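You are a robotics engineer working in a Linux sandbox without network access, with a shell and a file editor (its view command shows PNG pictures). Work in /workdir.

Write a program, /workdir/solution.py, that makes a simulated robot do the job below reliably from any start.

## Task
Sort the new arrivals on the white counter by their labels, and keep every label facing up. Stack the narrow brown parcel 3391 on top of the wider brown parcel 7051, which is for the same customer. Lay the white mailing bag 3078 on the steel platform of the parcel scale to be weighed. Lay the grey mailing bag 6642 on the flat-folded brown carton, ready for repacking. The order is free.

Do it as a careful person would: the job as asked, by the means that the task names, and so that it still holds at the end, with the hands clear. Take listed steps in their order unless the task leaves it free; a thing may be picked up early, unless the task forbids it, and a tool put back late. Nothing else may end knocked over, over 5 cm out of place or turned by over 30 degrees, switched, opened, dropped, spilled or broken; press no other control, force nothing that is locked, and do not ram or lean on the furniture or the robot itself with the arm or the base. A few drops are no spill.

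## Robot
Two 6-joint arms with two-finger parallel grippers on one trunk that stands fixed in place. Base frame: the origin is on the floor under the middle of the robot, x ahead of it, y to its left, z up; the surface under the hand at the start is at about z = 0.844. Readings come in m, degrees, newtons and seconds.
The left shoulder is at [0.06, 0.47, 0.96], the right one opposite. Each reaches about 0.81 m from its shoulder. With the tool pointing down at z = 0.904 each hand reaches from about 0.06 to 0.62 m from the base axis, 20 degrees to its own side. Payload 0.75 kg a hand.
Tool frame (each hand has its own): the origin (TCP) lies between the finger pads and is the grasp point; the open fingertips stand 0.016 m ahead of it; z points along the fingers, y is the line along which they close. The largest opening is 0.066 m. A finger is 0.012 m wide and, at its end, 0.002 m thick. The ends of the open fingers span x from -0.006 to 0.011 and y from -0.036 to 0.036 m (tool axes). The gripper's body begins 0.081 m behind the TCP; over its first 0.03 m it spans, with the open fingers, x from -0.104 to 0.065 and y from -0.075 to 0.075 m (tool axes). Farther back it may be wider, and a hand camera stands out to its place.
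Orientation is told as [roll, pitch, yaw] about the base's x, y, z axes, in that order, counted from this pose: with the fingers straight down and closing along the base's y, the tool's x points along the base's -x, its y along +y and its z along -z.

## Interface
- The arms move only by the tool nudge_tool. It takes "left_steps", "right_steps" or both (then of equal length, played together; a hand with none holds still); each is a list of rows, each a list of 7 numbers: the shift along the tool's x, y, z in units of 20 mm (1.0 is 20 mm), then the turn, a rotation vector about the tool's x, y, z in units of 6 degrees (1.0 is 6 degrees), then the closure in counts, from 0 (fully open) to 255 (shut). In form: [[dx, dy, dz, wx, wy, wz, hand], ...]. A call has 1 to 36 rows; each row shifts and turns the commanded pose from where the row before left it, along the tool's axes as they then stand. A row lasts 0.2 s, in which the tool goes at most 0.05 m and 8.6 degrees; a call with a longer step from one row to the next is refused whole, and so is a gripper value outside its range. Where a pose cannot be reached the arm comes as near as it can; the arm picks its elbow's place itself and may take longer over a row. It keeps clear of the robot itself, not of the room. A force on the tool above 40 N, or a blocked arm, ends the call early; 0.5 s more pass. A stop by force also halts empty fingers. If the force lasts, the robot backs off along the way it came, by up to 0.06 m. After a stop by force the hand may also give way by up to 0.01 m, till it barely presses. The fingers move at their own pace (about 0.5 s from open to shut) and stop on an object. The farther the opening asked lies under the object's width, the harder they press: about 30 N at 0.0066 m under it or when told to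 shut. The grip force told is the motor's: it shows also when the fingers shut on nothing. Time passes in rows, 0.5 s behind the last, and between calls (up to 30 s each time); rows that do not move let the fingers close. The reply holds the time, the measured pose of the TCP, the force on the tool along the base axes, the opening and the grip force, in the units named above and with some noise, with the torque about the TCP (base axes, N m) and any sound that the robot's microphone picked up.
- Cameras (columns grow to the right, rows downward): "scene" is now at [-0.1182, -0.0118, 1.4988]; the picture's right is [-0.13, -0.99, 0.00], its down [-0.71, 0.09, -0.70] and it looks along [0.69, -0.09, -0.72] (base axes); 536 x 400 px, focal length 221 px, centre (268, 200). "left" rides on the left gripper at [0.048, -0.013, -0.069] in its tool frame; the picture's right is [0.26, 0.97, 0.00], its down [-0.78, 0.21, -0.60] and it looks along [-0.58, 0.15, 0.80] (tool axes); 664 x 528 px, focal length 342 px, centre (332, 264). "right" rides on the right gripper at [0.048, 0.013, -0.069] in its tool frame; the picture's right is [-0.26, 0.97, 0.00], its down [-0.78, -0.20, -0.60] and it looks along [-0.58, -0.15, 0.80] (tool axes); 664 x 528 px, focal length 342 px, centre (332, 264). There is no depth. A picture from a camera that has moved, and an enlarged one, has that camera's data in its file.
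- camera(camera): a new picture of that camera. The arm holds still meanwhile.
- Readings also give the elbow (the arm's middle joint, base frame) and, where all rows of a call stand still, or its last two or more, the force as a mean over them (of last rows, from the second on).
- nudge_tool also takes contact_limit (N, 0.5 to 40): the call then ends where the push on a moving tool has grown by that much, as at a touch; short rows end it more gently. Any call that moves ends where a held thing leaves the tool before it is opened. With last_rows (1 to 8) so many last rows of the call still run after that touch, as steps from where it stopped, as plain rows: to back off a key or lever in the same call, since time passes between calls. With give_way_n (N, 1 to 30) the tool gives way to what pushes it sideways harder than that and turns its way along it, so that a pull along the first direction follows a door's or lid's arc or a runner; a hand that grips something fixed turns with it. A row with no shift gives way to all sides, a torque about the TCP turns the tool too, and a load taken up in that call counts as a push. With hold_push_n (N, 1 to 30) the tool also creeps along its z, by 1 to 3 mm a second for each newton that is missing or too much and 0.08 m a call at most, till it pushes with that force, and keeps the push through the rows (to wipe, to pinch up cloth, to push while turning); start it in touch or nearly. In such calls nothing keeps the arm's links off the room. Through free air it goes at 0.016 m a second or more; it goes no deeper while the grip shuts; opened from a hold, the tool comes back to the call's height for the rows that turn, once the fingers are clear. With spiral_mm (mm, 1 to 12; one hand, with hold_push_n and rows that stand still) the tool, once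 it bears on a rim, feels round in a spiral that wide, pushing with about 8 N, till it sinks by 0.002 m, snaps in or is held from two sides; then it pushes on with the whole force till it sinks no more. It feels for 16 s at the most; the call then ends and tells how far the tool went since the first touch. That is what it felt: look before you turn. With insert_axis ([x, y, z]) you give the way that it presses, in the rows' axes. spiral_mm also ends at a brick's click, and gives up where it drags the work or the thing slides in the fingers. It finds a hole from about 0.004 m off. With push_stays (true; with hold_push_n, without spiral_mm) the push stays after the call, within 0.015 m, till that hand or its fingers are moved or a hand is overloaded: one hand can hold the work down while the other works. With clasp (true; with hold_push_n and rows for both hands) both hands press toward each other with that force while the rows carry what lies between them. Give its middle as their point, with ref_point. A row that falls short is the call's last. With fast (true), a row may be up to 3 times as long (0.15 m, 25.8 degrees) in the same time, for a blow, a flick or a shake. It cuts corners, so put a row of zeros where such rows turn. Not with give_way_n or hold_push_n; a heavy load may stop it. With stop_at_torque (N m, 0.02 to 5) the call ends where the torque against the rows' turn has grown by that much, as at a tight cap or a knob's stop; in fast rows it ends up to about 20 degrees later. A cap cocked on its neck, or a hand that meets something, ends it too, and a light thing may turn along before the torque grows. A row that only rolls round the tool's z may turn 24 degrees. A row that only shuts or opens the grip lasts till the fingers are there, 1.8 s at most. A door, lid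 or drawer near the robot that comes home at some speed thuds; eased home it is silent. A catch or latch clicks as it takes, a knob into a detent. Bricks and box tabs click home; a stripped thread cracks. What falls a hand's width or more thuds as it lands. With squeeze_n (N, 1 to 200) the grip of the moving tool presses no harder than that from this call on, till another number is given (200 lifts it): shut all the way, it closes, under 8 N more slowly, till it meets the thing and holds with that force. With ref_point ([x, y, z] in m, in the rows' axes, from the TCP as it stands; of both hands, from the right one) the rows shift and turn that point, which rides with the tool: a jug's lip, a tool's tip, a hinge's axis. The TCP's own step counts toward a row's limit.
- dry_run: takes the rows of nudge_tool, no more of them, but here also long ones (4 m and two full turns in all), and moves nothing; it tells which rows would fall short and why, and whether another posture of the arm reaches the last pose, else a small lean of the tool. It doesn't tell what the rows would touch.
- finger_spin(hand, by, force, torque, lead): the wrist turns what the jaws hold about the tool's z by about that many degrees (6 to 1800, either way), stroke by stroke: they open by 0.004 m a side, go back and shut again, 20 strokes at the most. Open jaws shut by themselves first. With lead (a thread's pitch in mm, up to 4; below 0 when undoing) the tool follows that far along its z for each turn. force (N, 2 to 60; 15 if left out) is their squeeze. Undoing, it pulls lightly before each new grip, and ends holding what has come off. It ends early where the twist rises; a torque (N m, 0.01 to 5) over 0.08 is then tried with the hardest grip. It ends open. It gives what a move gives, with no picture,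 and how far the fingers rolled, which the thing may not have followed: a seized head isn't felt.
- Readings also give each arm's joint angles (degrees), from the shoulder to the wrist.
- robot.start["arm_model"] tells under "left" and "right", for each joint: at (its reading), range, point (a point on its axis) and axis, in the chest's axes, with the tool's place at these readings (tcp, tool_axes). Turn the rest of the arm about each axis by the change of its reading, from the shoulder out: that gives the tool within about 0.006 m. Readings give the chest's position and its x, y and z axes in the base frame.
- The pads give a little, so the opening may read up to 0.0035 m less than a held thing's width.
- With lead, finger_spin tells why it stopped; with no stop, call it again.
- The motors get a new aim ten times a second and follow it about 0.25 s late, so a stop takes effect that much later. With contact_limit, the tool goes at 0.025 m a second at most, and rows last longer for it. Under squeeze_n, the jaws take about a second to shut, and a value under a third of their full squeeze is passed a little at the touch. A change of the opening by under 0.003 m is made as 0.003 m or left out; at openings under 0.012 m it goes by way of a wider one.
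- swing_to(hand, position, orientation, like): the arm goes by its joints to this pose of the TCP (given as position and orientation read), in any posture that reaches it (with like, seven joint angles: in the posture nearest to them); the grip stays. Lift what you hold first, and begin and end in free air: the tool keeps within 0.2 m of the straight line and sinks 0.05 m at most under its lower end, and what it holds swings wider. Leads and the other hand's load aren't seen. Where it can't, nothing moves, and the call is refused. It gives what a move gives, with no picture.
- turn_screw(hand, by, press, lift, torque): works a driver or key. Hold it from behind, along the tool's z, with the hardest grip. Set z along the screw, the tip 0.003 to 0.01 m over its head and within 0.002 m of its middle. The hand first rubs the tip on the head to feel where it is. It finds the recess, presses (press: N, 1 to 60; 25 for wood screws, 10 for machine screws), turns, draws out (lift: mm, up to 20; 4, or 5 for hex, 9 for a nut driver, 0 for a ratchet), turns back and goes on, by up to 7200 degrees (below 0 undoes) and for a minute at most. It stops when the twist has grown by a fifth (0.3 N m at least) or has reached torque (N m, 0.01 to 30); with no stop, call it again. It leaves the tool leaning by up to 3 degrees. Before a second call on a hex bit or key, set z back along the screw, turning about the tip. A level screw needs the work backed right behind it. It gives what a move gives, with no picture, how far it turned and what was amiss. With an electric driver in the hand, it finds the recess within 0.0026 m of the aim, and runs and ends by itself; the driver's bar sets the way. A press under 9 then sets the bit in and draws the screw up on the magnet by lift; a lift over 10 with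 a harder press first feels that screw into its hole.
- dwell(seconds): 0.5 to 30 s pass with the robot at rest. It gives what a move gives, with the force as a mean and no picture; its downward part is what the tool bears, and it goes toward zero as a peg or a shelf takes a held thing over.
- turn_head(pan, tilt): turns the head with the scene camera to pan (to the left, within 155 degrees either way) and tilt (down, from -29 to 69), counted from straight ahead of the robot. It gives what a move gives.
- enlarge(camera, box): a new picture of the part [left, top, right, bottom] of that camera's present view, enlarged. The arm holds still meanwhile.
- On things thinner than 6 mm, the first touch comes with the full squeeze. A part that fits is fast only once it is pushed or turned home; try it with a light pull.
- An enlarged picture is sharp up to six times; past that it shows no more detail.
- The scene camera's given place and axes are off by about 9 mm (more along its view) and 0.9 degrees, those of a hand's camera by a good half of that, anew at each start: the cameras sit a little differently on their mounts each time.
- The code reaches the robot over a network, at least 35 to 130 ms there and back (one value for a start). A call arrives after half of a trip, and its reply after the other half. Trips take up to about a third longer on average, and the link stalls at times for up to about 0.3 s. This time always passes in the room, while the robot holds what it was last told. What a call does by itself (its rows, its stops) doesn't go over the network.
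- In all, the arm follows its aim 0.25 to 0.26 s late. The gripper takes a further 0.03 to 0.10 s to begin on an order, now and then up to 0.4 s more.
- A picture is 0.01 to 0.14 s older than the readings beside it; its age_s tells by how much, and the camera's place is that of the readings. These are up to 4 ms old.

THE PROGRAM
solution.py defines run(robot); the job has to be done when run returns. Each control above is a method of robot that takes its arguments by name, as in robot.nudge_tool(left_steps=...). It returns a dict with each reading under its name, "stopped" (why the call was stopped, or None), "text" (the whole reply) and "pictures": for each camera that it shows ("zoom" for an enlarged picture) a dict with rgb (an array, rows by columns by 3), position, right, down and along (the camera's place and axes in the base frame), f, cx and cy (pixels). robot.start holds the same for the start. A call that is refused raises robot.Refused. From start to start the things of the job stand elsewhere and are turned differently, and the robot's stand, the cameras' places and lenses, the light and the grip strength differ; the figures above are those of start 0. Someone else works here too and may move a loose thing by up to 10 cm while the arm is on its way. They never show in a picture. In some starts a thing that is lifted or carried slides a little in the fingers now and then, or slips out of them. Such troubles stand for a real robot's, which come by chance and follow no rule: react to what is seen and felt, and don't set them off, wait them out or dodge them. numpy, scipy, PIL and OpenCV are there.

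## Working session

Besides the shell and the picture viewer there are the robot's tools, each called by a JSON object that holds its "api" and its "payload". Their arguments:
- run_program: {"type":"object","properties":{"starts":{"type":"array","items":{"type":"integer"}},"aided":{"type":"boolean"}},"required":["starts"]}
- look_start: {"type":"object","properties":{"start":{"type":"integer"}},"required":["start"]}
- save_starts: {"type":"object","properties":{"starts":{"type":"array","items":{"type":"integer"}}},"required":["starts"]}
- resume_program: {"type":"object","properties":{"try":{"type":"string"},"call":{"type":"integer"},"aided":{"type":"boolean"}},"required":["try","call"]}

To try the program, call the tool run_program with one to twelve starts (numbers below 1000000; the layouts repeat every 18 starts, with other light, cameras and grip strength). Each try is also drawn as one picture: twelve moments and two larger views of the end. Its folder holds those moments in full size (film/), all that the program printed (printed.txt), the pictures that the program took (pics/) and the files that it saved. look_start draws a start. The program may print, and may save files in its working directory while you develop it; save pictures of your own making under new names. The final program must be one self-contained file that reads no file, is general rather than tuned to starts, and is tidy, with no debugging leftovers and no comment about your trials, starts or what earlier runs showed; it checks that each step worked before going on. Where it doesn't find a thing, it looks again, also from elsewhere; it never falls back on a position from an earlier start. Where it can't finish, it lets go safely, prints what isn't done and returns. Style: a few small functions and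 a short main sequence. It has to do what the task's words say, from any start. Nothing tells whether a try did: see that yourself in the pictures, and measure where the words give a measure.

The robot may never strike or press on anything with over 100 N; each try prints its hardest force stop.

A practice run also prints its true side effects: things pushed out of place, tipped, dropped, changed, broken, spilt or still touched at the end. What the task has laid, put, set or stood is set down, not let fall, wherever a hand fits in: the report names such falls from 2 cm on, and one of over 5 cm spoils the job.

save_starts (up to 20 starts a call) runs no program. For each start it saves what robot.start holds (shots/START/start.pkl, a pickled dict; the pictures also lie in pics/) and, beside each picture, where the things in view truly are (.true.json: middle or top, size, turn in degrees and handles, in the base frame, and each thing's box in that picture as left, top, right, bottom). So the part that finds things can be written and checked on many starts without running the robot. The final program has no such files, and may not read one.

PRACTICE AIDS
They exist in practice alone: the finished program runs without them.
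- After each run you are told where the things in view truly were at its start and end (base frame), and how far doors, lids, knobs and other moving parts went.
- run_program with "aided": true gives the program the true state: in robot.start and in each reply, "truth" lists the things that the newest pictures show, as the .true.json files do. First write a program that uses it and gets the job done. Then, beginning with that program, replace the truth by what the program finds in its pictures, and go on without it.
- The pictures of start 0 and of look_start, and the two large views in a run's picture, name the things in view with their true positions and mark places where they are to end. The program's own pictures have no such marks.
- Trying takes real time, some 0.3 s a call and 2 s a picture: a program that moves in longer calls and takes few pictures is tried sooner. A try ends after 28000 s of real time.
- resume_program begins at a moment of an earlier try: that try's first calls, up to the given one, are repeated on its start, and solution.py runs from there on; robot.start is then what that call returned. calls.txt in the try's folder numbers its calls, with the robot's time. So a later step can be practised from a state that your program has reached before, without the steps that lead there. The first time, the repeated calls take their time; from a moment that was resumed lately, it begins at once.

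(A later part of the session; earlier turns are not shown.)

```bash
cd /workdir && cut -c1-230 runs/022_start3/log.txt | grep -v 'patch' | head -150
```

```text
  l 2.8 aim [0.27, 0.47, 1.12] err [4.7, 1.6, -3.2] [-0.5, 0.1, -0.2] F [11.4, -0.8, 5.7] gap 0.0659 0.1 q [-1, -26, 0, 104, 0, 102, -1]  
  r 6.3 aim [0.27, -0.47, 1.12] err [1.6, -2.5, -3.3] [1.0, 0.3, -0.1] F [9.9, -0.2, 5.0] gap 0.0659 0.0 q [-2, -27, 0, 105, 1, 102, -1]  
panorama [0.4442, -0.2836, 0.8239, 0.0, 0.0, -65.5911] 0.9572 [-0.0244, -0.0, 0.0261]
keys [0.2486, 0.4653, 0.878] [0.248, 0.2975, 0.878]
find_box 0.164 0.918 [0.3087, 0.1153, 0.9123, 0.0, 0.0, 44.6046] 0.806
find_box 0.164 1.012 [0.2318, 0.0944, 1.006, 0.0, 0.0, 44.0592] 0.384
find_box 0.199 0.938 [0.6532, 0.1355, 0.9405, 0.0, 0.0, 181.419] 0.7108
find_box 0.36 0.85 [0.42, -0.2837, 0.8498, 0.0, 0.0, -65.5862] 0.9571
THING narrow [0.3045, 0.1142, 0.918] 44.6046
THING wide [0.6567, 0.1361, 0.938] 181.419
THING carton [0.4199, -0.2836, 0.85] -65.5862
THING platform [0.3933, 0.3809, 0.888] 89.7994
THING white [0.618, 0.346, 0.869] 90.0
THING grey [0.6369, -0.1858, 0.869] 92.4895
plan (np.float64(0.7127411276108437), 'left', np.float64(224.60456852941905), 40)
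  l 17.9 aim [0.3344, 0.1437, 1.07] err [-0.2, 3.2, 1.9] [-0.1, -0.5, 0.7] F [-14.0, 8.3, -6.5] gap 0.0659 0.1 q [32, 14, 0, 78, 39, 96, -101]  
look [-0.2797, -3.5618, 2.4327]
  l 18.9 aim [0.3344, 0.1437, 1.025] err [1.0, 0.7, 7.4] [-0.6, -0.8, 0.2] F [2.0, 0.3, 5.7] gap 0.0659 0.1 q [33, 15, 0, 84, 39, 90, -106]  
  l 20.1 aim [0.3344, 0.1437, 0.99] err [0.4, 1.1, 6.9] [-0.5, -0.8, -0.0] F [2.8, -0.6, 6.0] gap 0.0659 0.0 q [33, 17, 0, 89, 39, 85, -110]  
look [-0.0173, -3.8412, 2.7391]
servo [0.3006, 0.103, 0.929, -6.7721, -0.8377, 45.9494] 0.4736 error [32.6491, -1.9357, -33.1048]
  l 21.4 aim [0.3103, 0.1216, 0.9919] err [3.4, 1.2, -8.9] [1.1, 0.8, -0.3] F [15.2, -9.4, 0.8] gap 0.0659 0.1 q [37, 15, 0, 94, 40, 77, -110]  
  l 22.6 aim [0.3103, 0.1216, 0.9569] err [2.9, -0.4, 6.4] [-0.4, -0.6, -0.2] F [2.2, -0.5, 6.4] gap 0.0659 0.0 q [37, 15, 0, 98, 42, 73, -114]  
look [-0.245, -3.9141, 3.0903]
servo [0.2984, 0.1004, 0.926, -7.2419, -2.4317, 47.8267] 0.4114 error [4.5723, -0.9988, -14.3391]
  l 23.7 aim [0.3065, 0.1188, 0.9776] err [1.8, 1.8, -11.4] [0.7, 1.2, -0.0] F [2.1, -0.5, -6.7] gap 0.0659 0.1 q [38, 14, 0, 98, 40, 73, -110]  
  l 25.0 aim [0.3065, 0.1188, 0.9426] err [3.9, 0.2, 7.7] [-0.6, -0.9, -0.1] F [3.5, -1.4, 6.1] gap 0.0659 0.0 q [38, 15, 0, 100, 41, 68, -113]  
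look [-0.0346, -3.8786, 2.6812]
servo [0.3017, 0.1057, 0.9271, -5.8161, 0.0958, 46.5481] 0.4499 error [-5.8402, 0.2535, -0.6477]
glance [-0.0244, -0.0, 0.0261]
find_box 0.164 0.918 [0.3087, 0.1149, 0.912, 0.0, 0.0, 44.64] 0.7073
narrow by hand [0.301, 0.1065, 0.927] survey [0.3045, 0.1142, 0.918] glance [0.3043, 0.1137, 0.918] 44.64
  l 27.6 aim [0.3065, 0.1188, 0.9219] err [3.1, -0.1, 7.7] [-0.6, -0.9, -0.1] F [3.2, -0.5, 7.6] gap 0.0659 0.1 q [38, 16, 0, 102, 42, 66, -116]  
  l 29.1 aim [0.3065, 0.1188, 0.9013] err [3.3, -0.6, 8.1] [-0.7, -0.9, -0.0] F [2.5, -1.3, 6.3] gap 0.0659 0.0 q [38, 18, 0, 104, 43, 63, -118]  
  l 30.4 aim [0.3065, 0.1188, 0.9013] err [3.2, -0.8, 6.5] [-0.6, -0.9, -0.1] F [-2.7, 2.6, 4.8] gap 0.0602 17.7 q [38, 19, 0, 104, 43, 63, -119]  
  l 32.0 aim [0.3065, 0.1188, 0.9413] err [-0.5, 1.9, -12.9] [1.0, 1.3, 0.0] F [-0.1, -0.1, -10.3] gap 0.0602 16.8 q [38, 17, 0, 101, 41, 68, -114]  
  l 33.9 aim [0.306, 0.1207, 1.0368] err [1.9, -0.3, -9.5] [0.7, 0.8, -0.0] F [4.2, -3.0, 2.5] gap 0.0256 0.1 q [38, 11, 0, 90, 38, 81, -103] stopped in row 4 (left hand): the held thing left the tool; the commanded pose is now th
SETBACK stopped in row 4 (left hand): the held thing left the tool; the commanded pose is now the measured one
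  l 35.3 aim [0.3079, 0.1204, 1.0273] err [0.0, 0.1, -0.1] [0.1, 0.1, 0.1] F [-3.5, 3.0, -1.4] gap 0.0656 0.1 q [38, 11, 0, 90, 38, 81, -103]  
  l 36.4 aim [0.3079, 0.1204, 1.07] err [0.6, -0.8, -9.9] [0.8, 1.1, 0.3] F [-1.7, 2.4, -7.0] gap 0.0656 0.0 q [38, 11, 0, 84, 38, 87, -98]  
  r 37.6 aim [0.27, -0.47, 1.12] err [1.3, -3.4, -3.2] [1.1, 0.3, -0.2] F [-1.9, 0.2, -3.3] gap 0.0659 0.0 q [-2, -27, 0, 105, 1, 102, -2]  
  r 38.3 aim [0.27, -0.47, 1.12] err [1.3, -3.4, -3.2] [1.1, 0.3, -0.2] F [-1.6, 0.1, -2.5] gap 0.0659 0.0 q [-2, -27, 0, 105, 1, 102, -2]  
  l 43.9 aim [0.27, 0.47, 1.12] err [-0.2, -1.6, -3.1] [-0.9, 0.4, -0.5] F [-2.9, -1.3, -9.3] gap 0.0656 0.0 q [0, -27, 0, 105, 1, 102, -1]  
  r 44.6 aim [0.27, -0.47, 1.12] err [1.3, -3.4, -3.2] [1.1, 0.3, -0.2] F [-1.8, 0.0, -3.8] gap 0.0659 0.1 q [-2, -27, 0, 105, 1, 102, -2]  
panorama [0.4164, -0.2913, 0.85, 0.0, 0.0, -65.6152] 0.9564 [-0.0279, -0.0077, 0.026]
keys [0.2451, 0.4576, 0.878] [0.2445, 0.2897, 0.878]
find_box 0.164 0.918 [0.302, 0.1083, 0.912, 0.0, 0.0, 48.6004] 0.8026
find_box 0.164 1.012 [0.2481, 0.1013, 1.0113, 0.0, 0.0, -131.1903] 0.3584
find_box 0.199 0.938 [0.6521, 0.1282, 0.9387, 0.0, 0.0, 181.3472] 0.7096
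find_box 0.36 0.85 [0.4159, -0.291, 0.8503, 0.0, 0.0, -65.6676] 0.9562
THING narrow [0.2976, 0.1071, 0.918] 48.6004
THING wide [0.6531, 0.1284, 0.938] 181.3472
THING carton [0.4162, -0.2911, 0.85] -65.6676
THING platform [0.3898, 0.3732, 0.888] 89.7899
THING white [0.614, 0.338, 0.869] 90.0
THING grey [0.633, -0.193, 0.869] 90.0
plan (np.float64(0.6207564781411856), 'left', np.float64(228.60041865887138), 40)
  l 55.6 aim [0.3254, 0.1386, 1.07] err [-1.0, 2.7, -0.3] [0.2, -0.4, 0.7] F [-12.4, 8.5, -6.1] gap 0.0656 0.1 q [34, 12, 0, 82, 39, 92, -98]  
look [-0.3227, -3.5508, 3.0061]
  l 56.6 aim [0.3254, 0.1386, 1.025] err [-1.0, 1.6, 6.3] [-0.2, -0.7, -0.1] F [1.9, -0.9, 6.4] gap 0.0656 0.1 q [34, 13, 0, 88, 39, 86, -103]  
  l 57.8 aim [0.3254, 0.1386, 0.99] err [0.4, 0.6, 5.7] [-0.1, -0.6, -0.2] F [2.2, -0.9, 6.1] gap 0.0656 0.0 q [34, 15, 0, 92, 40, 82, -107]  
look [-0.1751, -3.996, 2.9448]
servo [0.2968, 0.1006, 0.9282, -4.7728, -3.4931, 50.9485] 0.4658 error [29.595, -2.3283, -30.8086]
  l 59.1 aim [0.305, 0.1171, 0.9942] err [1.0, -0.3, -7.9] [0.9, 1.3, -0.1] F [13.8, -9.4, -0.1] gap 0.0656 0.0 q [39, 12, 0, 96, 39, 73, -104]  
  l 60.3 aim [0.305, 0.1171, 0.9592] err [1.1, 0.2, 5.4] [-0.1, -0.5, 0.0] F [2.5, -0.6, 6.1] gap 0.0656 0.0 q [39, 12, 0, 100, 40, 68, -108]  
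look [-0.1265, -4.438, 3.1132]
SETBACK the narrow parcel is not under the hand
  l 62.0 aim [0.305, 0.1171, 0.9592] err [0.4, 0.5, 4.3] [-0.1, -0.5, -0.1] F [2.6, -0.5, 6.8] gap 0.0656 0.0 q [39, 12, 0, 100, 40, 68, -108]  
  l 64.2 aim [0.305, 0.1171, 1.07] err [2.0, -1.6, -13.0] [1.1, 1.3, 0.2] F [1.1, -0.7, -7.5] gap 0.0656 0.1 q [39, 9, 0, 86, 37, 83, -95]  
  r 65.3 aim [0.27, -0.47, 1.12] err [1.3, -3.4, -3.1] [1.1, 0.3, -0.2] F [-0.7, 1.1, -2.3] gap 0.0659 0.0 q [-2, -27, 0, 105, 1, 102, -2]  
  r 66.1 aim [0.27, -0.47, 1.12] err [1.3, -3.4, -3.1] [1.1, 0.3, -0.2] F [-2.1, 0.7, -2.2] gap 0.0659 0.0 q [-2, -27, 0, 105, 1, 102, -2]  
  l 71.6 aim [0.27, 0.47, 1.12] err [0.6, -2.0, -3.4] [-0.8, 0.5, -0.5] F [-2.3, -1.0, -9.5] gap 0.0656 0.0 q [0, -27, 0, 105, 1, 102, -1]  
  r 72.4 aim [0.27, -0.47, 1.12] err [1.3, -3.4, -3.1] [1.1, 0.3, -0.2] F [-1.4, 0.2, -2.7] gap 0.0659 0.0 q [-2, -27, 0, 105, 1, 102, -2]  
panorama [0.4166, -0.2913, 0.8498, 0.0, 0.0, 114.3137] 0.9572 [-0.028, -0.0077, 0.0262]
keys [0.2451, 0.4578, 0.878] [0.2445, 0.2899, 0.878]
find_box 0.164 0.918 [0.3471, 0.0211, 0.9125, 0.0, 0.0, 44.0732] 0.7937
find_box 0.164 1.012 [0.264, 0.0135, 1.006, 0.0, 0.0, 43.2838] 0.36
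find_box 0.199 0.938 [0.6508, 0.1279, 0.9401, 0.0, 0.0, -178.5508] 0.7118
find_box 0.36 0.85 [0.4163, -0.2913, 0.8501, 0.0, 0.0, 114.4154] 0.9572
THING narrow [0.3427, 0.0209, 0.918] 44.0732
THING wide [0.6537, 0.1284, 0.938] -178.5508
THING carton [0.4164, -0.2914, 0.85] 114.4154
THING platform [0.3898, 0.3733, 0.888] 89.8021
THING white [0.614, 0.338, 0.869] 90.0
THING grey [0.633, -0.193, 0.869] 90.0
plan (np.float64(0.6837380857525763), 'left', np.float64(224.07319745130735), 40)
  l 83.5 aim [0.3729, 0.0501, 1.07] err [0.0, 1.7, 0.1] [0.6, -0.1, 0.6] F [-20.1, 16.0, -8.6] gap 0.0656 0.1 q [39, 37, 0, 42, 40, 103, -87]  
look [-0.4334, -3.8882, 2.6546]
  l 84.5 aim [0.3729, 0.0501, 1.025] err [1.8, -0.9, -11.0] [1.1, 1.1, -0.1] F [18.4, -13.8, 4.8] gap 0.0656 0.0 q [39, 37, 0, 52, 40, 96, -94]  
  l 85.7 aim [0.3729, 0.0501, 0.99] err [0.6, -0.9, -12.0] [1.1, 1.1, 0.1] F [18.5, -13.1, 2.5] gap 0.0656 0.1 q [39, 38, 0, 58, 40, 91, -98]  
look [0.0125, -3.9509, 2.9506]
servo [0.3431, 0.0253, 0.9307, -3.9751, 0.661, 44.1362] 0.5001 error [15.981, -6.1166, -12.9966]
  l 86.8 aim [0.3572, 0.0434, 1.012] err [1.6, -1.0, -16.0] [1.8, 1.4, -0.1] F [18.1, -16.0, 2.8] gap 0.0656 0.1 q [41, 33, 0, 63, 40, 88, -99]  
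  l 87.9 aim [0.3572, 0.0434, 0.977] err [-0.1, -0.1, -8.3] [1.1, 0.8, -0.3] F [11.5, -10.0, 2.7] gap 0.0656 0.1 q [41, 33, 0, 68, 41, 83, -103]  
look [-0.1811, -4.039, 2.9091]
servo [0.3395, 0.0202, 0.9284, -6.5028, -0.9585, 45.6597] 0.4563 error [7.1866, 0.2037, -18.0154]
  l 89.0 aim [0.3523, 0.0381, 0.994] err [1.0, 1.1, -18.4] [1.5, 1.8, -0.3] F [8.9, -6.8, -3.6] gap 0.0656 0.0 q [42, 32, 0, 68, 40, 82, -100]  
  l 90.2 aim [0.3523, 0.0381, 0.959] err [0.8, 1.5, -4.7] [0.9, 0.4, -0.2] F [10.0, -7.4, 3.1] gap 0.0656 0.1 q [42, 32, 0, 72, 40, 78, -104]  
look [0.0524, -3.9845, 2.868]
servo [0.3416, 0.0232, 0.9291, -6.0863, 0.6394, 45.0027] 0.4469 error [-2.0944, 1.1249, -3.0568]
  l 91.4 aim [0.3546, 0.0388, 0.9909] err [-1.3, -0.1, -17.3] [1.4, 1.5, -0.3] F [-3.1, 2.3, -7.4] gap 0.0656 0.0 q [42, 32, 0, 68, 40, 81, -101]  
  l 92.6 aim [0.3546, 0.0388, 0.9559] err [-0.2, 0.2, -0.2] [0.5, 0.1, -0.4] F [5.6, -4.4, 4.1] gap 0.0656 0.1 q [42, 32, 0, 72, 40, 78, -104]  
look [-0.2089, -3.9095, 2.4635]
servo [0.3417, 0.0233, 0.9286, -5.0842, 0.1799, 45.0647] 0.4491 error [-1.665, -0.2003, -4.747]
glance [-0.028, -0.0077, 0.0262]
find_box 0.164 0.918 [0.3474, 0.0211, 0.9124, 0.0, 0.0, 43.975] 0.6655
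narrow by hand [0.3408, 0.0242, 0.9285] survey [0.3427, 0.0209, 0.918] glance [0.3429, 0.0209, 0.918] 43.975
  l 95.2 aim [0.3546, 0.0388, 0.9333] err [0.3, -0.2, 5.1] [0.1, -0.4, -0.5] F [2.2, -1.1, 6.0] gap 0.0656 0.0 q [42, 33, 0, 74, 40, 75, -106]  
SETBACK a finger landed on the narrow parcel
  l 96.3 aim [0.3546, 0.0388, 0.9333] err [0.3, -0.2, 4.8] [0.1, -0.4, -0.5] F [2.2, -2.1, 4.6] gap 0.0656 0.0 q [42, 33, 0, 74, 40, 75, -107]  
  l 98.9 aim [0.3546, 0.0388, 1.07] err [2.2, -2.1, -11.9] [1.1, 1.0, 0.2] F [-6.0, 6.1, -8.6] gap 0.0656 0.0 q [42, 32, 0, 53, 39, 93, -91]  
  r 100.0 aim [0.27, -0.47, 1.12] err [1.3, -3.4, -3.1] [1.1, 0.3, -0.2] F [-2.5, 0.9, -2.9] gap 0.0659 0.0 q [-2, -27, 0, 105, 1, 102, -2]  
  r 100.8 aim [0.27, -0.47, 1.12] err [1.3, -3.4, -3.1] [1.1, 0.3, -0.2] F [-2.2, 1.2, -2.5] gap 0.0659 0.1 q [-2, -27, 0, 105, 1, 102, -2]  
  l 106.5 aim [0.27, 0.47, 1.12] err [1.6, -2.1, -4.1] [-1.1, 0.9, -0.8] F [2.1, -1.0, -8.4] gap 0.0656 0.1 q [0, -26, 0, 105, 1, 102, -1]  
  r 107.3 aim [0.27, -0.47, 1.12] err [1.3, -3.4, -3.1] [1.1, 0.3, -0.2] F [-1.5, 0.4, -2.2] gap 0.0659 0.1 q [-2, -27, 0, 105, 1, 102, -2]  
panorama [0.4144, -0.2878, 0.85, 0.0, 0.0, -65.6454] 0.9563 [-0.03, -0.0044, 0.0263]
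keys [0.2432, 0.4611, 0.878] [0.2425, 0.2932, 0.878]
find_box 0.164 0.918 [0.3454, 0.0246, 0.9124, 0.0, 0.0, 44.0387] 0.7925
find_box 0.164 1.012 [0.2619, 0.0176, 1.006, 0.0, 0.0, 41.8786] 0.3681
find_box 0.199 0.938 [0.6491, 0.1314, 0.94, 0.0, 0.0, 181.3986] 0.7117
find_box 0.36 0.85 [0.4139, -0.2877, 0.8504, 0.0, 0.0, -65.6175] 0.9562
THING narrow [0.3409, 0.0244, 0.918] 44.0387
THING wide [0.6518, 0.1319, 0.938] 181.3986
THING carton [0.4142, -0.2879, 0.85] -65.6175
THING platform [0.3878, 0.3766, 0.888] 89.7839
THING white [0.612, 0.342, 0.869] 90.0
THING grey [0.6319, -0.1913, 0.869] 92.386
plan (np.float64(0.6584093395431715), 'left', np.float64(224.03872801795399), 35)
  l 118.6 aim [0.3711, 0.0536, 1.07] err [-0.5, 1.2, 0.6] [0.2, 0.2, 0.6] F [-20.3, 16.7, -10.7] gap 0.0656 0.0 q [40, 36, 0, 42, 36, 103, -86]  
look [-0.7453, -3.6381, 2.498]
  l 119.6 aim [0.3711, 0.0536, 1.025] err [0.5, -1.5, -14.1] [1.4, 1.5, -0.2] F [22.9, -17.5, 4.9] gap 0.0656 0.0 q [41, 36, 0, 52, 35, 96, -92]  
  l 120.8 aim [0.3711, 0.0536, 0.99] err [-0.3, -0.8, -14.2] [1.4, 1.5, -0.1] F [21.9, -17.2, 2.6] gap 0.0656 0.1 q [41, 36, 0, 59, 35, 90, -96]  
look [-0.3014, -4.2465, 2.7393]
servo [0.3435, 0.0264, 0.9295, -3.8043, 3.6305, 42.6386] 0.5477 error [13.7626, -1.122, -12.9617]
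  l 121.9 aim [0.3602, 0.0451, 1.012] err [1.6, 0.3, -15.6] [1.9, 1.2, -0.1] F [20.6, -16.7, 2.9] gap 0.0656 0.1 q [41, 34, 0, 60, 38, 89, -99]  
  l 123.0 aim [0.3602, 0.0451, 0.977] err [0.0, 0.8, -8.4] [1.3, 0.7, -0.4] F [13.2, -11.6, 2.6] gap 0.0656 0.0 q [41, 34, 0, 66, 38, 85, -103]  
look [-0.2312, -4.0769, 2.8068]
servo [0.3407, 0.0223, 0.9286, -5.7459, 0.2736, 45.4354] 0.4656 error [7.608, -0.0702, -17.6393]
  l 124.3 aim [0.3548, 0.0397, 0.9944] err [0.3, -0.7, -13.9] [1.0, 1.5, -0.6] F [15.2, -12.7, 0.0] gap 0.0656 0.0 q [43, 32, 0, 66, 36, 82, -98]  
  l 125.4 aim [0.3548, 0.0397, 0.9594] err [0.2, -0.1, -2.7] [0.8, 0.4, -0.3] F [9.5, -6.6, 4.1] gap 0.0656 0.1 q [43, 32, 0, 71, 36, 78, -101]  
look [-0.2279, -3.8982, 2.4892]
servo [0.3411, 0.0235, 0.9279, -4.4555, -0.404, 45.0303] 0.4924 error [-0.647, -0.6636, -5.6687]
glance [-0.03, -0.0044, 0.0263]
find_box 0.164 0.918 [0.3454, 0.0243, 0.9121, 0.0, 0.0, 44.0099] 0.6584
narrow by hand [0.3401, 0.0243, 0.928] survey [0.3409, 0.0244, 0.918] glance [0.3406, 0.0241, 0.918] 44.0099
  l 127.9 aim [0.3548, 0.0397, 0.936] err [0.7, -0.1, 5.5] [0.2, -0.4, -0.4] F [3.2, -1.2, 5.7] gap 0.0656 0.2 q [43, 32, 0, 73, 36, 75, -104]  
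SETBACK a finger landed on the narrow parcel
  l 129.1 aim [0.3548, 0.0397, 0.936] err [0.6, -0.1, 5.3] [0.2, -0.4, -0.3] F [3.6, -1.3, 5.4] gap 0.0656 0.0 q [43, 32, 0, 73, 36, 75, -104]  
  l 131.4 aim [0.3548, 0.0397, 1.07] err [1.1, -1.6, -9.0] [0.9, 0.7, -0.0] F [-8.8, 8.5, -8.6] gap 0.0656 0.1 q [43, 31, 0, 52, 35, 94, -90]  
  r 132.6 aim [0.27, -0.47, 1.12] err [1.3, -3.4, -3.1] [1.1, 0.3, -0.2] F [-1.3, 0.0, -3.9] gap 0.0659 0.1 q [-2, -27, 0, 105, 1, 102, -2]  
```

```bash
cd /workdir && cut -c1-230 runs/022_start3/log.txt | grep -v 'patch' | sed -n 150,230p; ls runs/022_start3/pics | grep left | grep png | head -40
```

```text
  r 132.6 aim [0.27, -0.47, 1.12] err [1.3, -3.4, -3.1] [1.1, 0.3, -0.2] F [-1.3, 0.0, -3.9] gap 0.0659 0.1 q [-2, -27, 0, 105, 1, 102, -2]  
  r 133.3 aim [0.27, -0.47, 1.12] err [1.3, -3.4, -3.1] [1.1, 0.3, -0.2] F [-1.7, 0.0, -2.8] gap 0.0659 0.0 q [-2, -27, 0, 105, 1, 102, -2]  
  l 139.1 aim [0.27, 0.47, 1.12] err [2.7, -0.9, -3.4] [-0.8, 0.6, -0.9] F [3.6, -1.2, -2.7] gap 0.0656 0.1 q [0, -26, 0, 104, 1, 102, -1]  
  r 139.8 aim [0.27, -0.47, 1.12] err [1.3, -3.4, -3.1] [1.1, 0.3, -0.2] F [-1.0, 0.0, -2.8] gap 0.0659 0.1 q [-2, -27, 0, 105, 1, 102, -2]  
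panorama [0.4133, -0.2878, 0.8502, 0.0, 0.0, 114.2896] 0.9563 [-0.0305, -0.0045, 0.0261]
keys [0.2424, 0.4608, 0.878] [0.2419, 0.293, 0.878]
find_box 0.164 0.918 [0.3445, 0.0246, 0.9125, 0.0, 0.0, 44.2928] 0.7937
find_box 0.164 1.012 [0.2614, 0.0172, 1.006, 0.0, 0.0, 43.0706] 0.3681
find_box 0.199 0.938 [0.6498, 0.1316, 0.9385, 0.0, 0.0, -178.8111] 0.7108
find_box 0.36 0.85 [0.4137, -0.2881, 0.85, 0.0, 0.0, 114.4323] 0.9565
THING narrow [0.3401, 0.0243, 0.918] 44.2928
THING wide [0.6505, 0.1317, 0.938] -178.8111
THING carton [0.4137, -0.2881, 0.85] 114.4323
THING platform [0.3872, 0.3765, 0.888] 89.823
THING white [0.612, 0.342, 0.869] 90.0
THING grey [0.6309, -0.1913, 0.869] 92.3859
plan (np.float64(0.6424168629390007), 'left', np.float64(224.29275083834196), 40)
  l 151.0 aim [0.3702, 0.0537, 1.07] err [0.2, 0.7, -0.5] [0.5, -0.1, 0.5] F [-19.2, 14.6, -9.3] gap 0.0656 0.2 q [39, 35, 0, 44, 40, 102, -88]  
look [-0.1208, -3.6424, 2.8412]
  l 152.1 aim [0.3702, 0.0537, 1.025] err [1.5, -1.6, -9.9] [1.0, 1.1, -0.3] F [16.8, -12.6, 4.6] gap 0.0656 0.1 q [39, 36, 0, 54, 40, 96, -94]  
  l 153.2 aim [0.3702, 0.0537, 0.99] err [1.1, -1.5, -5.4] [0.7, 0.8, -0.4] F [13.0, -10.0, 4.0] gap 0.0656 0.1 q [39, 36, 0, 60, 40, 91, -98]  
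look [-0.0198, -3.8367, 3.0863]
servo [0.3403, 0.0229, 0.9304, -5.9172, -0.6045, 44.1371] 0.4944 error [21.0183, -4.578, -19.3527]
  l 154.3 aim [0.3519, 0.0423, 1.0056] err [4.2, -0.2, -15.1] [1.4, 1.4, -0.4] F [18.7, -14.6, 1.8] gap 0.0656 0.2 q [41, 32, 0, 65, 40, 85, -100]  
  l 155.5 aim [0.3519, 0.0423, 0.9706] err [3.1, 0.6, -6.1] [0.8, 0.4, -0.5] F [11.6, -8.9, 3.3] gap 0.0656 0.0 q [41, 32, 0, 70, 40, 81, -104]  
look [-0.2674, -4.0928, 3.0442]
servo [0.3403, 0.0212, 0.9282, -6.0144, -0.3241, 45.5738] 0.4476 error [4.0911, 1.5519, -14.1581]
  l 156.6 aim [0.3501, 0.0383, 0.9915] err [1.1, 1.1, -21.0] [1.8, 1.2, -0.2] F [-0.1, 0.2, -7.6] gap 0.0656 0.0 q [42, 32, 0, 69, 40, 81, -101]  
  l 157.7 aim [0.3501, 0.0383, 0.9565] err [0.9, 0.7, -3.4] [0.8, 0.1, -0.5] F [8.2, -6.6, 3.4] gap 0.0656 0.1 q [42, 32, 0, 73, 40, 77, -104]  
look [-0.3952, -3.948, 3.1166]
servo [0.3416, 0.0236, 0.9287, -5.811, 0.5362, 45.1967] 0.4505 error [-4.3823, 2.0751, -2.3495]
  l 159.0 aim [0.3547, 0.04, 0.9891] err [-1.8, -0.6, -15.7] [1.4, 1.1, -0.5] F [-3.4, 1.5, -7.2] gap 0.0656 0.0 q [42, 32, 0, 69, 40, 81, -102]  
  l 160.1 aim [0.3547, 0.04, 0.9541] err [0.5, -0.7, 4.1] [0.3, -0.6, -0.7] F [3.6, -2.8, 5.5] gap 0.0656 0.1 q [42, 32, 0, 72, 40, 78, -105]  
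look [-0.1252, -3.9144, 2.8852]
servo [0.3418, 0.0233, 0.9288, -5.0254, 0.087, 45.2549] 0.4656 error [-1.0874, -0.8137, -7.0176]
  l 161.4 aim [0.3549, 0.0413, 0.9821] err [-1.9, -0.6, -14.5] [1.3, 1.0, -0.4] F [-3.9, 3.0, -6.7] gap 0.0656 0.0 q [42, 32, 0, 70, 40, 80, -102]  
  l 162.6 aim [0.3549, 0.0413, 0.9471] err [-0.3, 0.1, 4.0] [0.4, -0.5, -0.6] F [3.8, -3.8, 5.1] gap 0.0656 0.0 q [41, 32, 0, 73, 41, 77, -106]  
look [-0.2906, -3.857, 2.9024]
servo [0.3464, 0.0274, 0.9298, -3.6098, 2.3503, 45.4266] 0.4593 error [-6.425, 2.3927, 0.6747]
  l 163.8 aim [0.3611, 0.0442, 0.9828] err [-0.6, 0.3, -8.9] [0.8, 0.5, -0.5] F [-9.2, 6.3, -4.6] gap 0.0656 0.0 q [41, 32, 0, 69, 40, 81, -103]  
  l 164.9 aim [0.3611, 0.0442, 0.9478] err [1.3, -0.6, 5.4] [0.1, -0.7, -0.4] F [2.4, -1.8, 5.5] gap 0.0656 0.1 q [41, 32, 0, 72, 40, 78, -106]  
look [-0.3748, -3.815, 2.6361]
servo [0.3465, 0.0283, 0.9296, -5.9282, 3.033, 45.1155] 0.4796 error [-0.3728, -2.8431, -1.5778]
  l 166.2 aim [0.3594, 0.0465, 0.9812] err [0.0, -1.0, -16.9] [1.4, 1.2, -0.3] F [-1.8, 1.2, -7.4] gap 0.0656 0.0 q [41, 32, 0, 70, 40, 81, -103]  
  l 167.4 aim [0.3594, 0.0465, 0.9462] err [0.1, -0.3, -0.5] [0.6, -0.1, -0.6] F [7.2, -5.0, 3.4] gap 0.0656 0.1 q [41, 32, 0, 73, 40, 77, -106]  
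look [-0.1576, -3.9383, 2.8291]
servo [0.346, 0.0276, 0.9294, -5.4642, 3.6778, 43.64] 0.467 error [0.5556, 2.4996, 5.0277]
  l 168.7 aim [0.3607, 0.0443, 0.9862] err [0.7, -0.5, -14.3] [1.2, 1.0, -0.3] F [-3.9, 3.3, -6.6] gap 0.0656 0.1 q [41, 32, 0, 68, 40, 82, -102]  
  l 169.9 aim [0.3607, 0.0443, 0.9512] err [1.1, -0.1, 2.7] [0.4, -0.3, -0.5] F [5.4, -3.9, 4.7] gap 0.0656 0.0 q [41, 32, 0, 72, 40, 78, -106]  
look [-0.1144, -3.8519, 2.7866]
servo [0.3467, 0.0281, 0.9301, -5.1319, 3.1088, 45.267] 0.4857 error [-0.4207, -1.4781, -1.9913]
  l 171.1 aim [0.3599, 0.0456, 0.9843] err [-0.8, -0.3, -18.0] [1.4, 1.4, -0.3] F [-1.2, 0.0, -8.2] gap 0.0656 0.1 q [41, 32, 0, 69, 40, 81, -103]  
  l 172.3 aim [0.3599, 0.0456, 0.9493] err [0.5, -1.1, 0.6] [0.4, -0.1, -0.5] F [5.9, -5.1, 3.5] gap 0.0656 0.0 q [41, 32, 0, 72, 41, 78, -106]  
look [-0.2146, -4.141, 2.7399]
servo [0.3464, 0.0273, 0.9295, -5.0279, 3.6862, 43.5765] 0.4583 error [-0.3316, 0.7182, 1.0474]
  l 173.5 aim [0.3607, 0.0453, 0.9853] err [-0.7, -1.2, -16.5] [1.2, 1.3, -0.4] F [-3.3, 1.4, -6.2] gap 0.0656 0.0 q [41, 32, 0, 69, 40, 82, -103]  
  l 174.7 aim [0.3607, 0.0453, 0.9503] err [0.2, -1.0, 2.3] [0.2, -0.2, -0.6] F [4.4, -3.6, 5.4] gap 0.0656 0.1 q [41, 32, 0, 72, 41, 78, -106]  
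look [0.045, -3.7809, 3.0424]
servo [0.3464, 0.028, 0.93, -5.8726, 3.6211, 45.7226] 0.4733 error [-0.7572, -1.062, -0.9044]
SETBACK the fingers would not line up with the narrow parcel
  l 176.3 aim [0.3607, 0.0453, 0.9503] err [0.3, -1.1, 2.0] [0.2, -0.2, -0.5] F [6.0, -3.5, 5.2] gap 0.0656 0.1 q [41, 32, 0, 72, 41, 78, -106]  
  l 178.4 aim [0.3607, 0.0453, 1.07] err [2.1, -1.4, -12.5] [1.1, 1.0, -0.2] F [-5.8, 4.0, -8.6] gap 0.0656 0.1 q [40, 32, 0, 53, 40, 94, -92]  
  r 179.6 aim [0.27, -0.47, 1.12] err [1.3, -3.4, -3.1] [1.1, 0.3, -0.2] F [-1.2, 0.3, -2.9] gap 0.0659 0.1 q [-2, -27, 0, 105, 1, 102, -2]  
  r 180.3 aim [0.27, -0.47, 1.12] err [1.3, -3.4, -3.1] [1.1, 0.3, -0.2] F [-1.4, 0.2, -3.4] gap 0.0659 0.1 q [-2, -27, 0, 105, 1, 102, -2]  
  l 186.1 aim [0.27, 0.47, 1.12] err [3.7, -1.3, -5.4] [-1.0, 0.9, -0.9] F [2.4, -0.3, -8.3] gap 0.0656 0.1 q [-1, -26, 0, 105, 1, 102, -1]  
  r 186.8 aim [0.27, -0.47, 1.12] err [1.3, -3.4, -3.1] [1.1, 0.3, -0.2] F [-1.6, 0.3, -2.7] gap 0.0659 0.0 q [-2, -27, 0, 105, 1, 102, -2]  
panorama [0.4136, -0.2878, 0.85, 0.0, 0.0, 114.3655] 0.9563 [-0.0306, -0.0045, 0.0261]
keys [0.2424, 0.4609, 0.878] [0.2419, 0.293, 0.878]
find_box 0.164 0.918 [0.3448, 0.0246, 0.9121, 0.0, 0.0, 44.2231] 0.793
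find_box 0.164 1.012 [0.261, 0.0175, 1.006, 0.0, 0.0, 42.094] 0.3647
find_box 0.199 0.938 [0.6489, 0.1314, 0.9395, 0.0, 0.0, 181.4405] 0.7091
find_box 0.36 0.85 [0.4132, -0.2878, 0.8505, 0.0, 0.0, 114.4113] 0.9562
THING narrow [0.3401, 0.0243, 0.918] 44.2231
THING wide [0.6509, 0.1317, 0.938] 181.4405
THING carton [0.4136, -0.288, 0.85] 114.4113
THING platform [0.3872, 0.3764, 0.888] 89.7998
THING white [0.612, 0.342, 0.869] 90.0
THING grey [0.631, -0.1912, 0.869] 92.6025
pinch -90.0 (np.float64(0.0), np.float64(-89.99999999999999), 0)
  l 196.0 aim [0.6027, 0.3933, 0.989] err [0.8, -1.3, 0.5] [-0.5, 0.5, 0.3] F [-29.6, 4.4, -9.2] gap 0.0656 0.1 q [8, 46, 0, 31, 1, 103, -82]  
  l 197.6 aim [0.612, 0.392, 0.919] err [3.2, -3.7, 4.1] [-0.6, 0.3, 0.1] F [5.6, -0.4, 6.0] gap 0.0656 0.0 q [8, 48, 0, 41, 1, 91, -82]  
000_left.png
014_left.png
017_left.png
020_left.png
024_left.png
050_left.png
053_left.png
056_left.png
075_left.png
078_left.png
081_left.png
085_left.png
088_left.png
110_left.png
113_left.png
116_left.png
120_left.png
141_left.png
144_left.png
147_left.png
150_left.png
154_left.png
157_left.png
160_left.png
164_left.png
167_left.png
170_left.png
173_left.png
```

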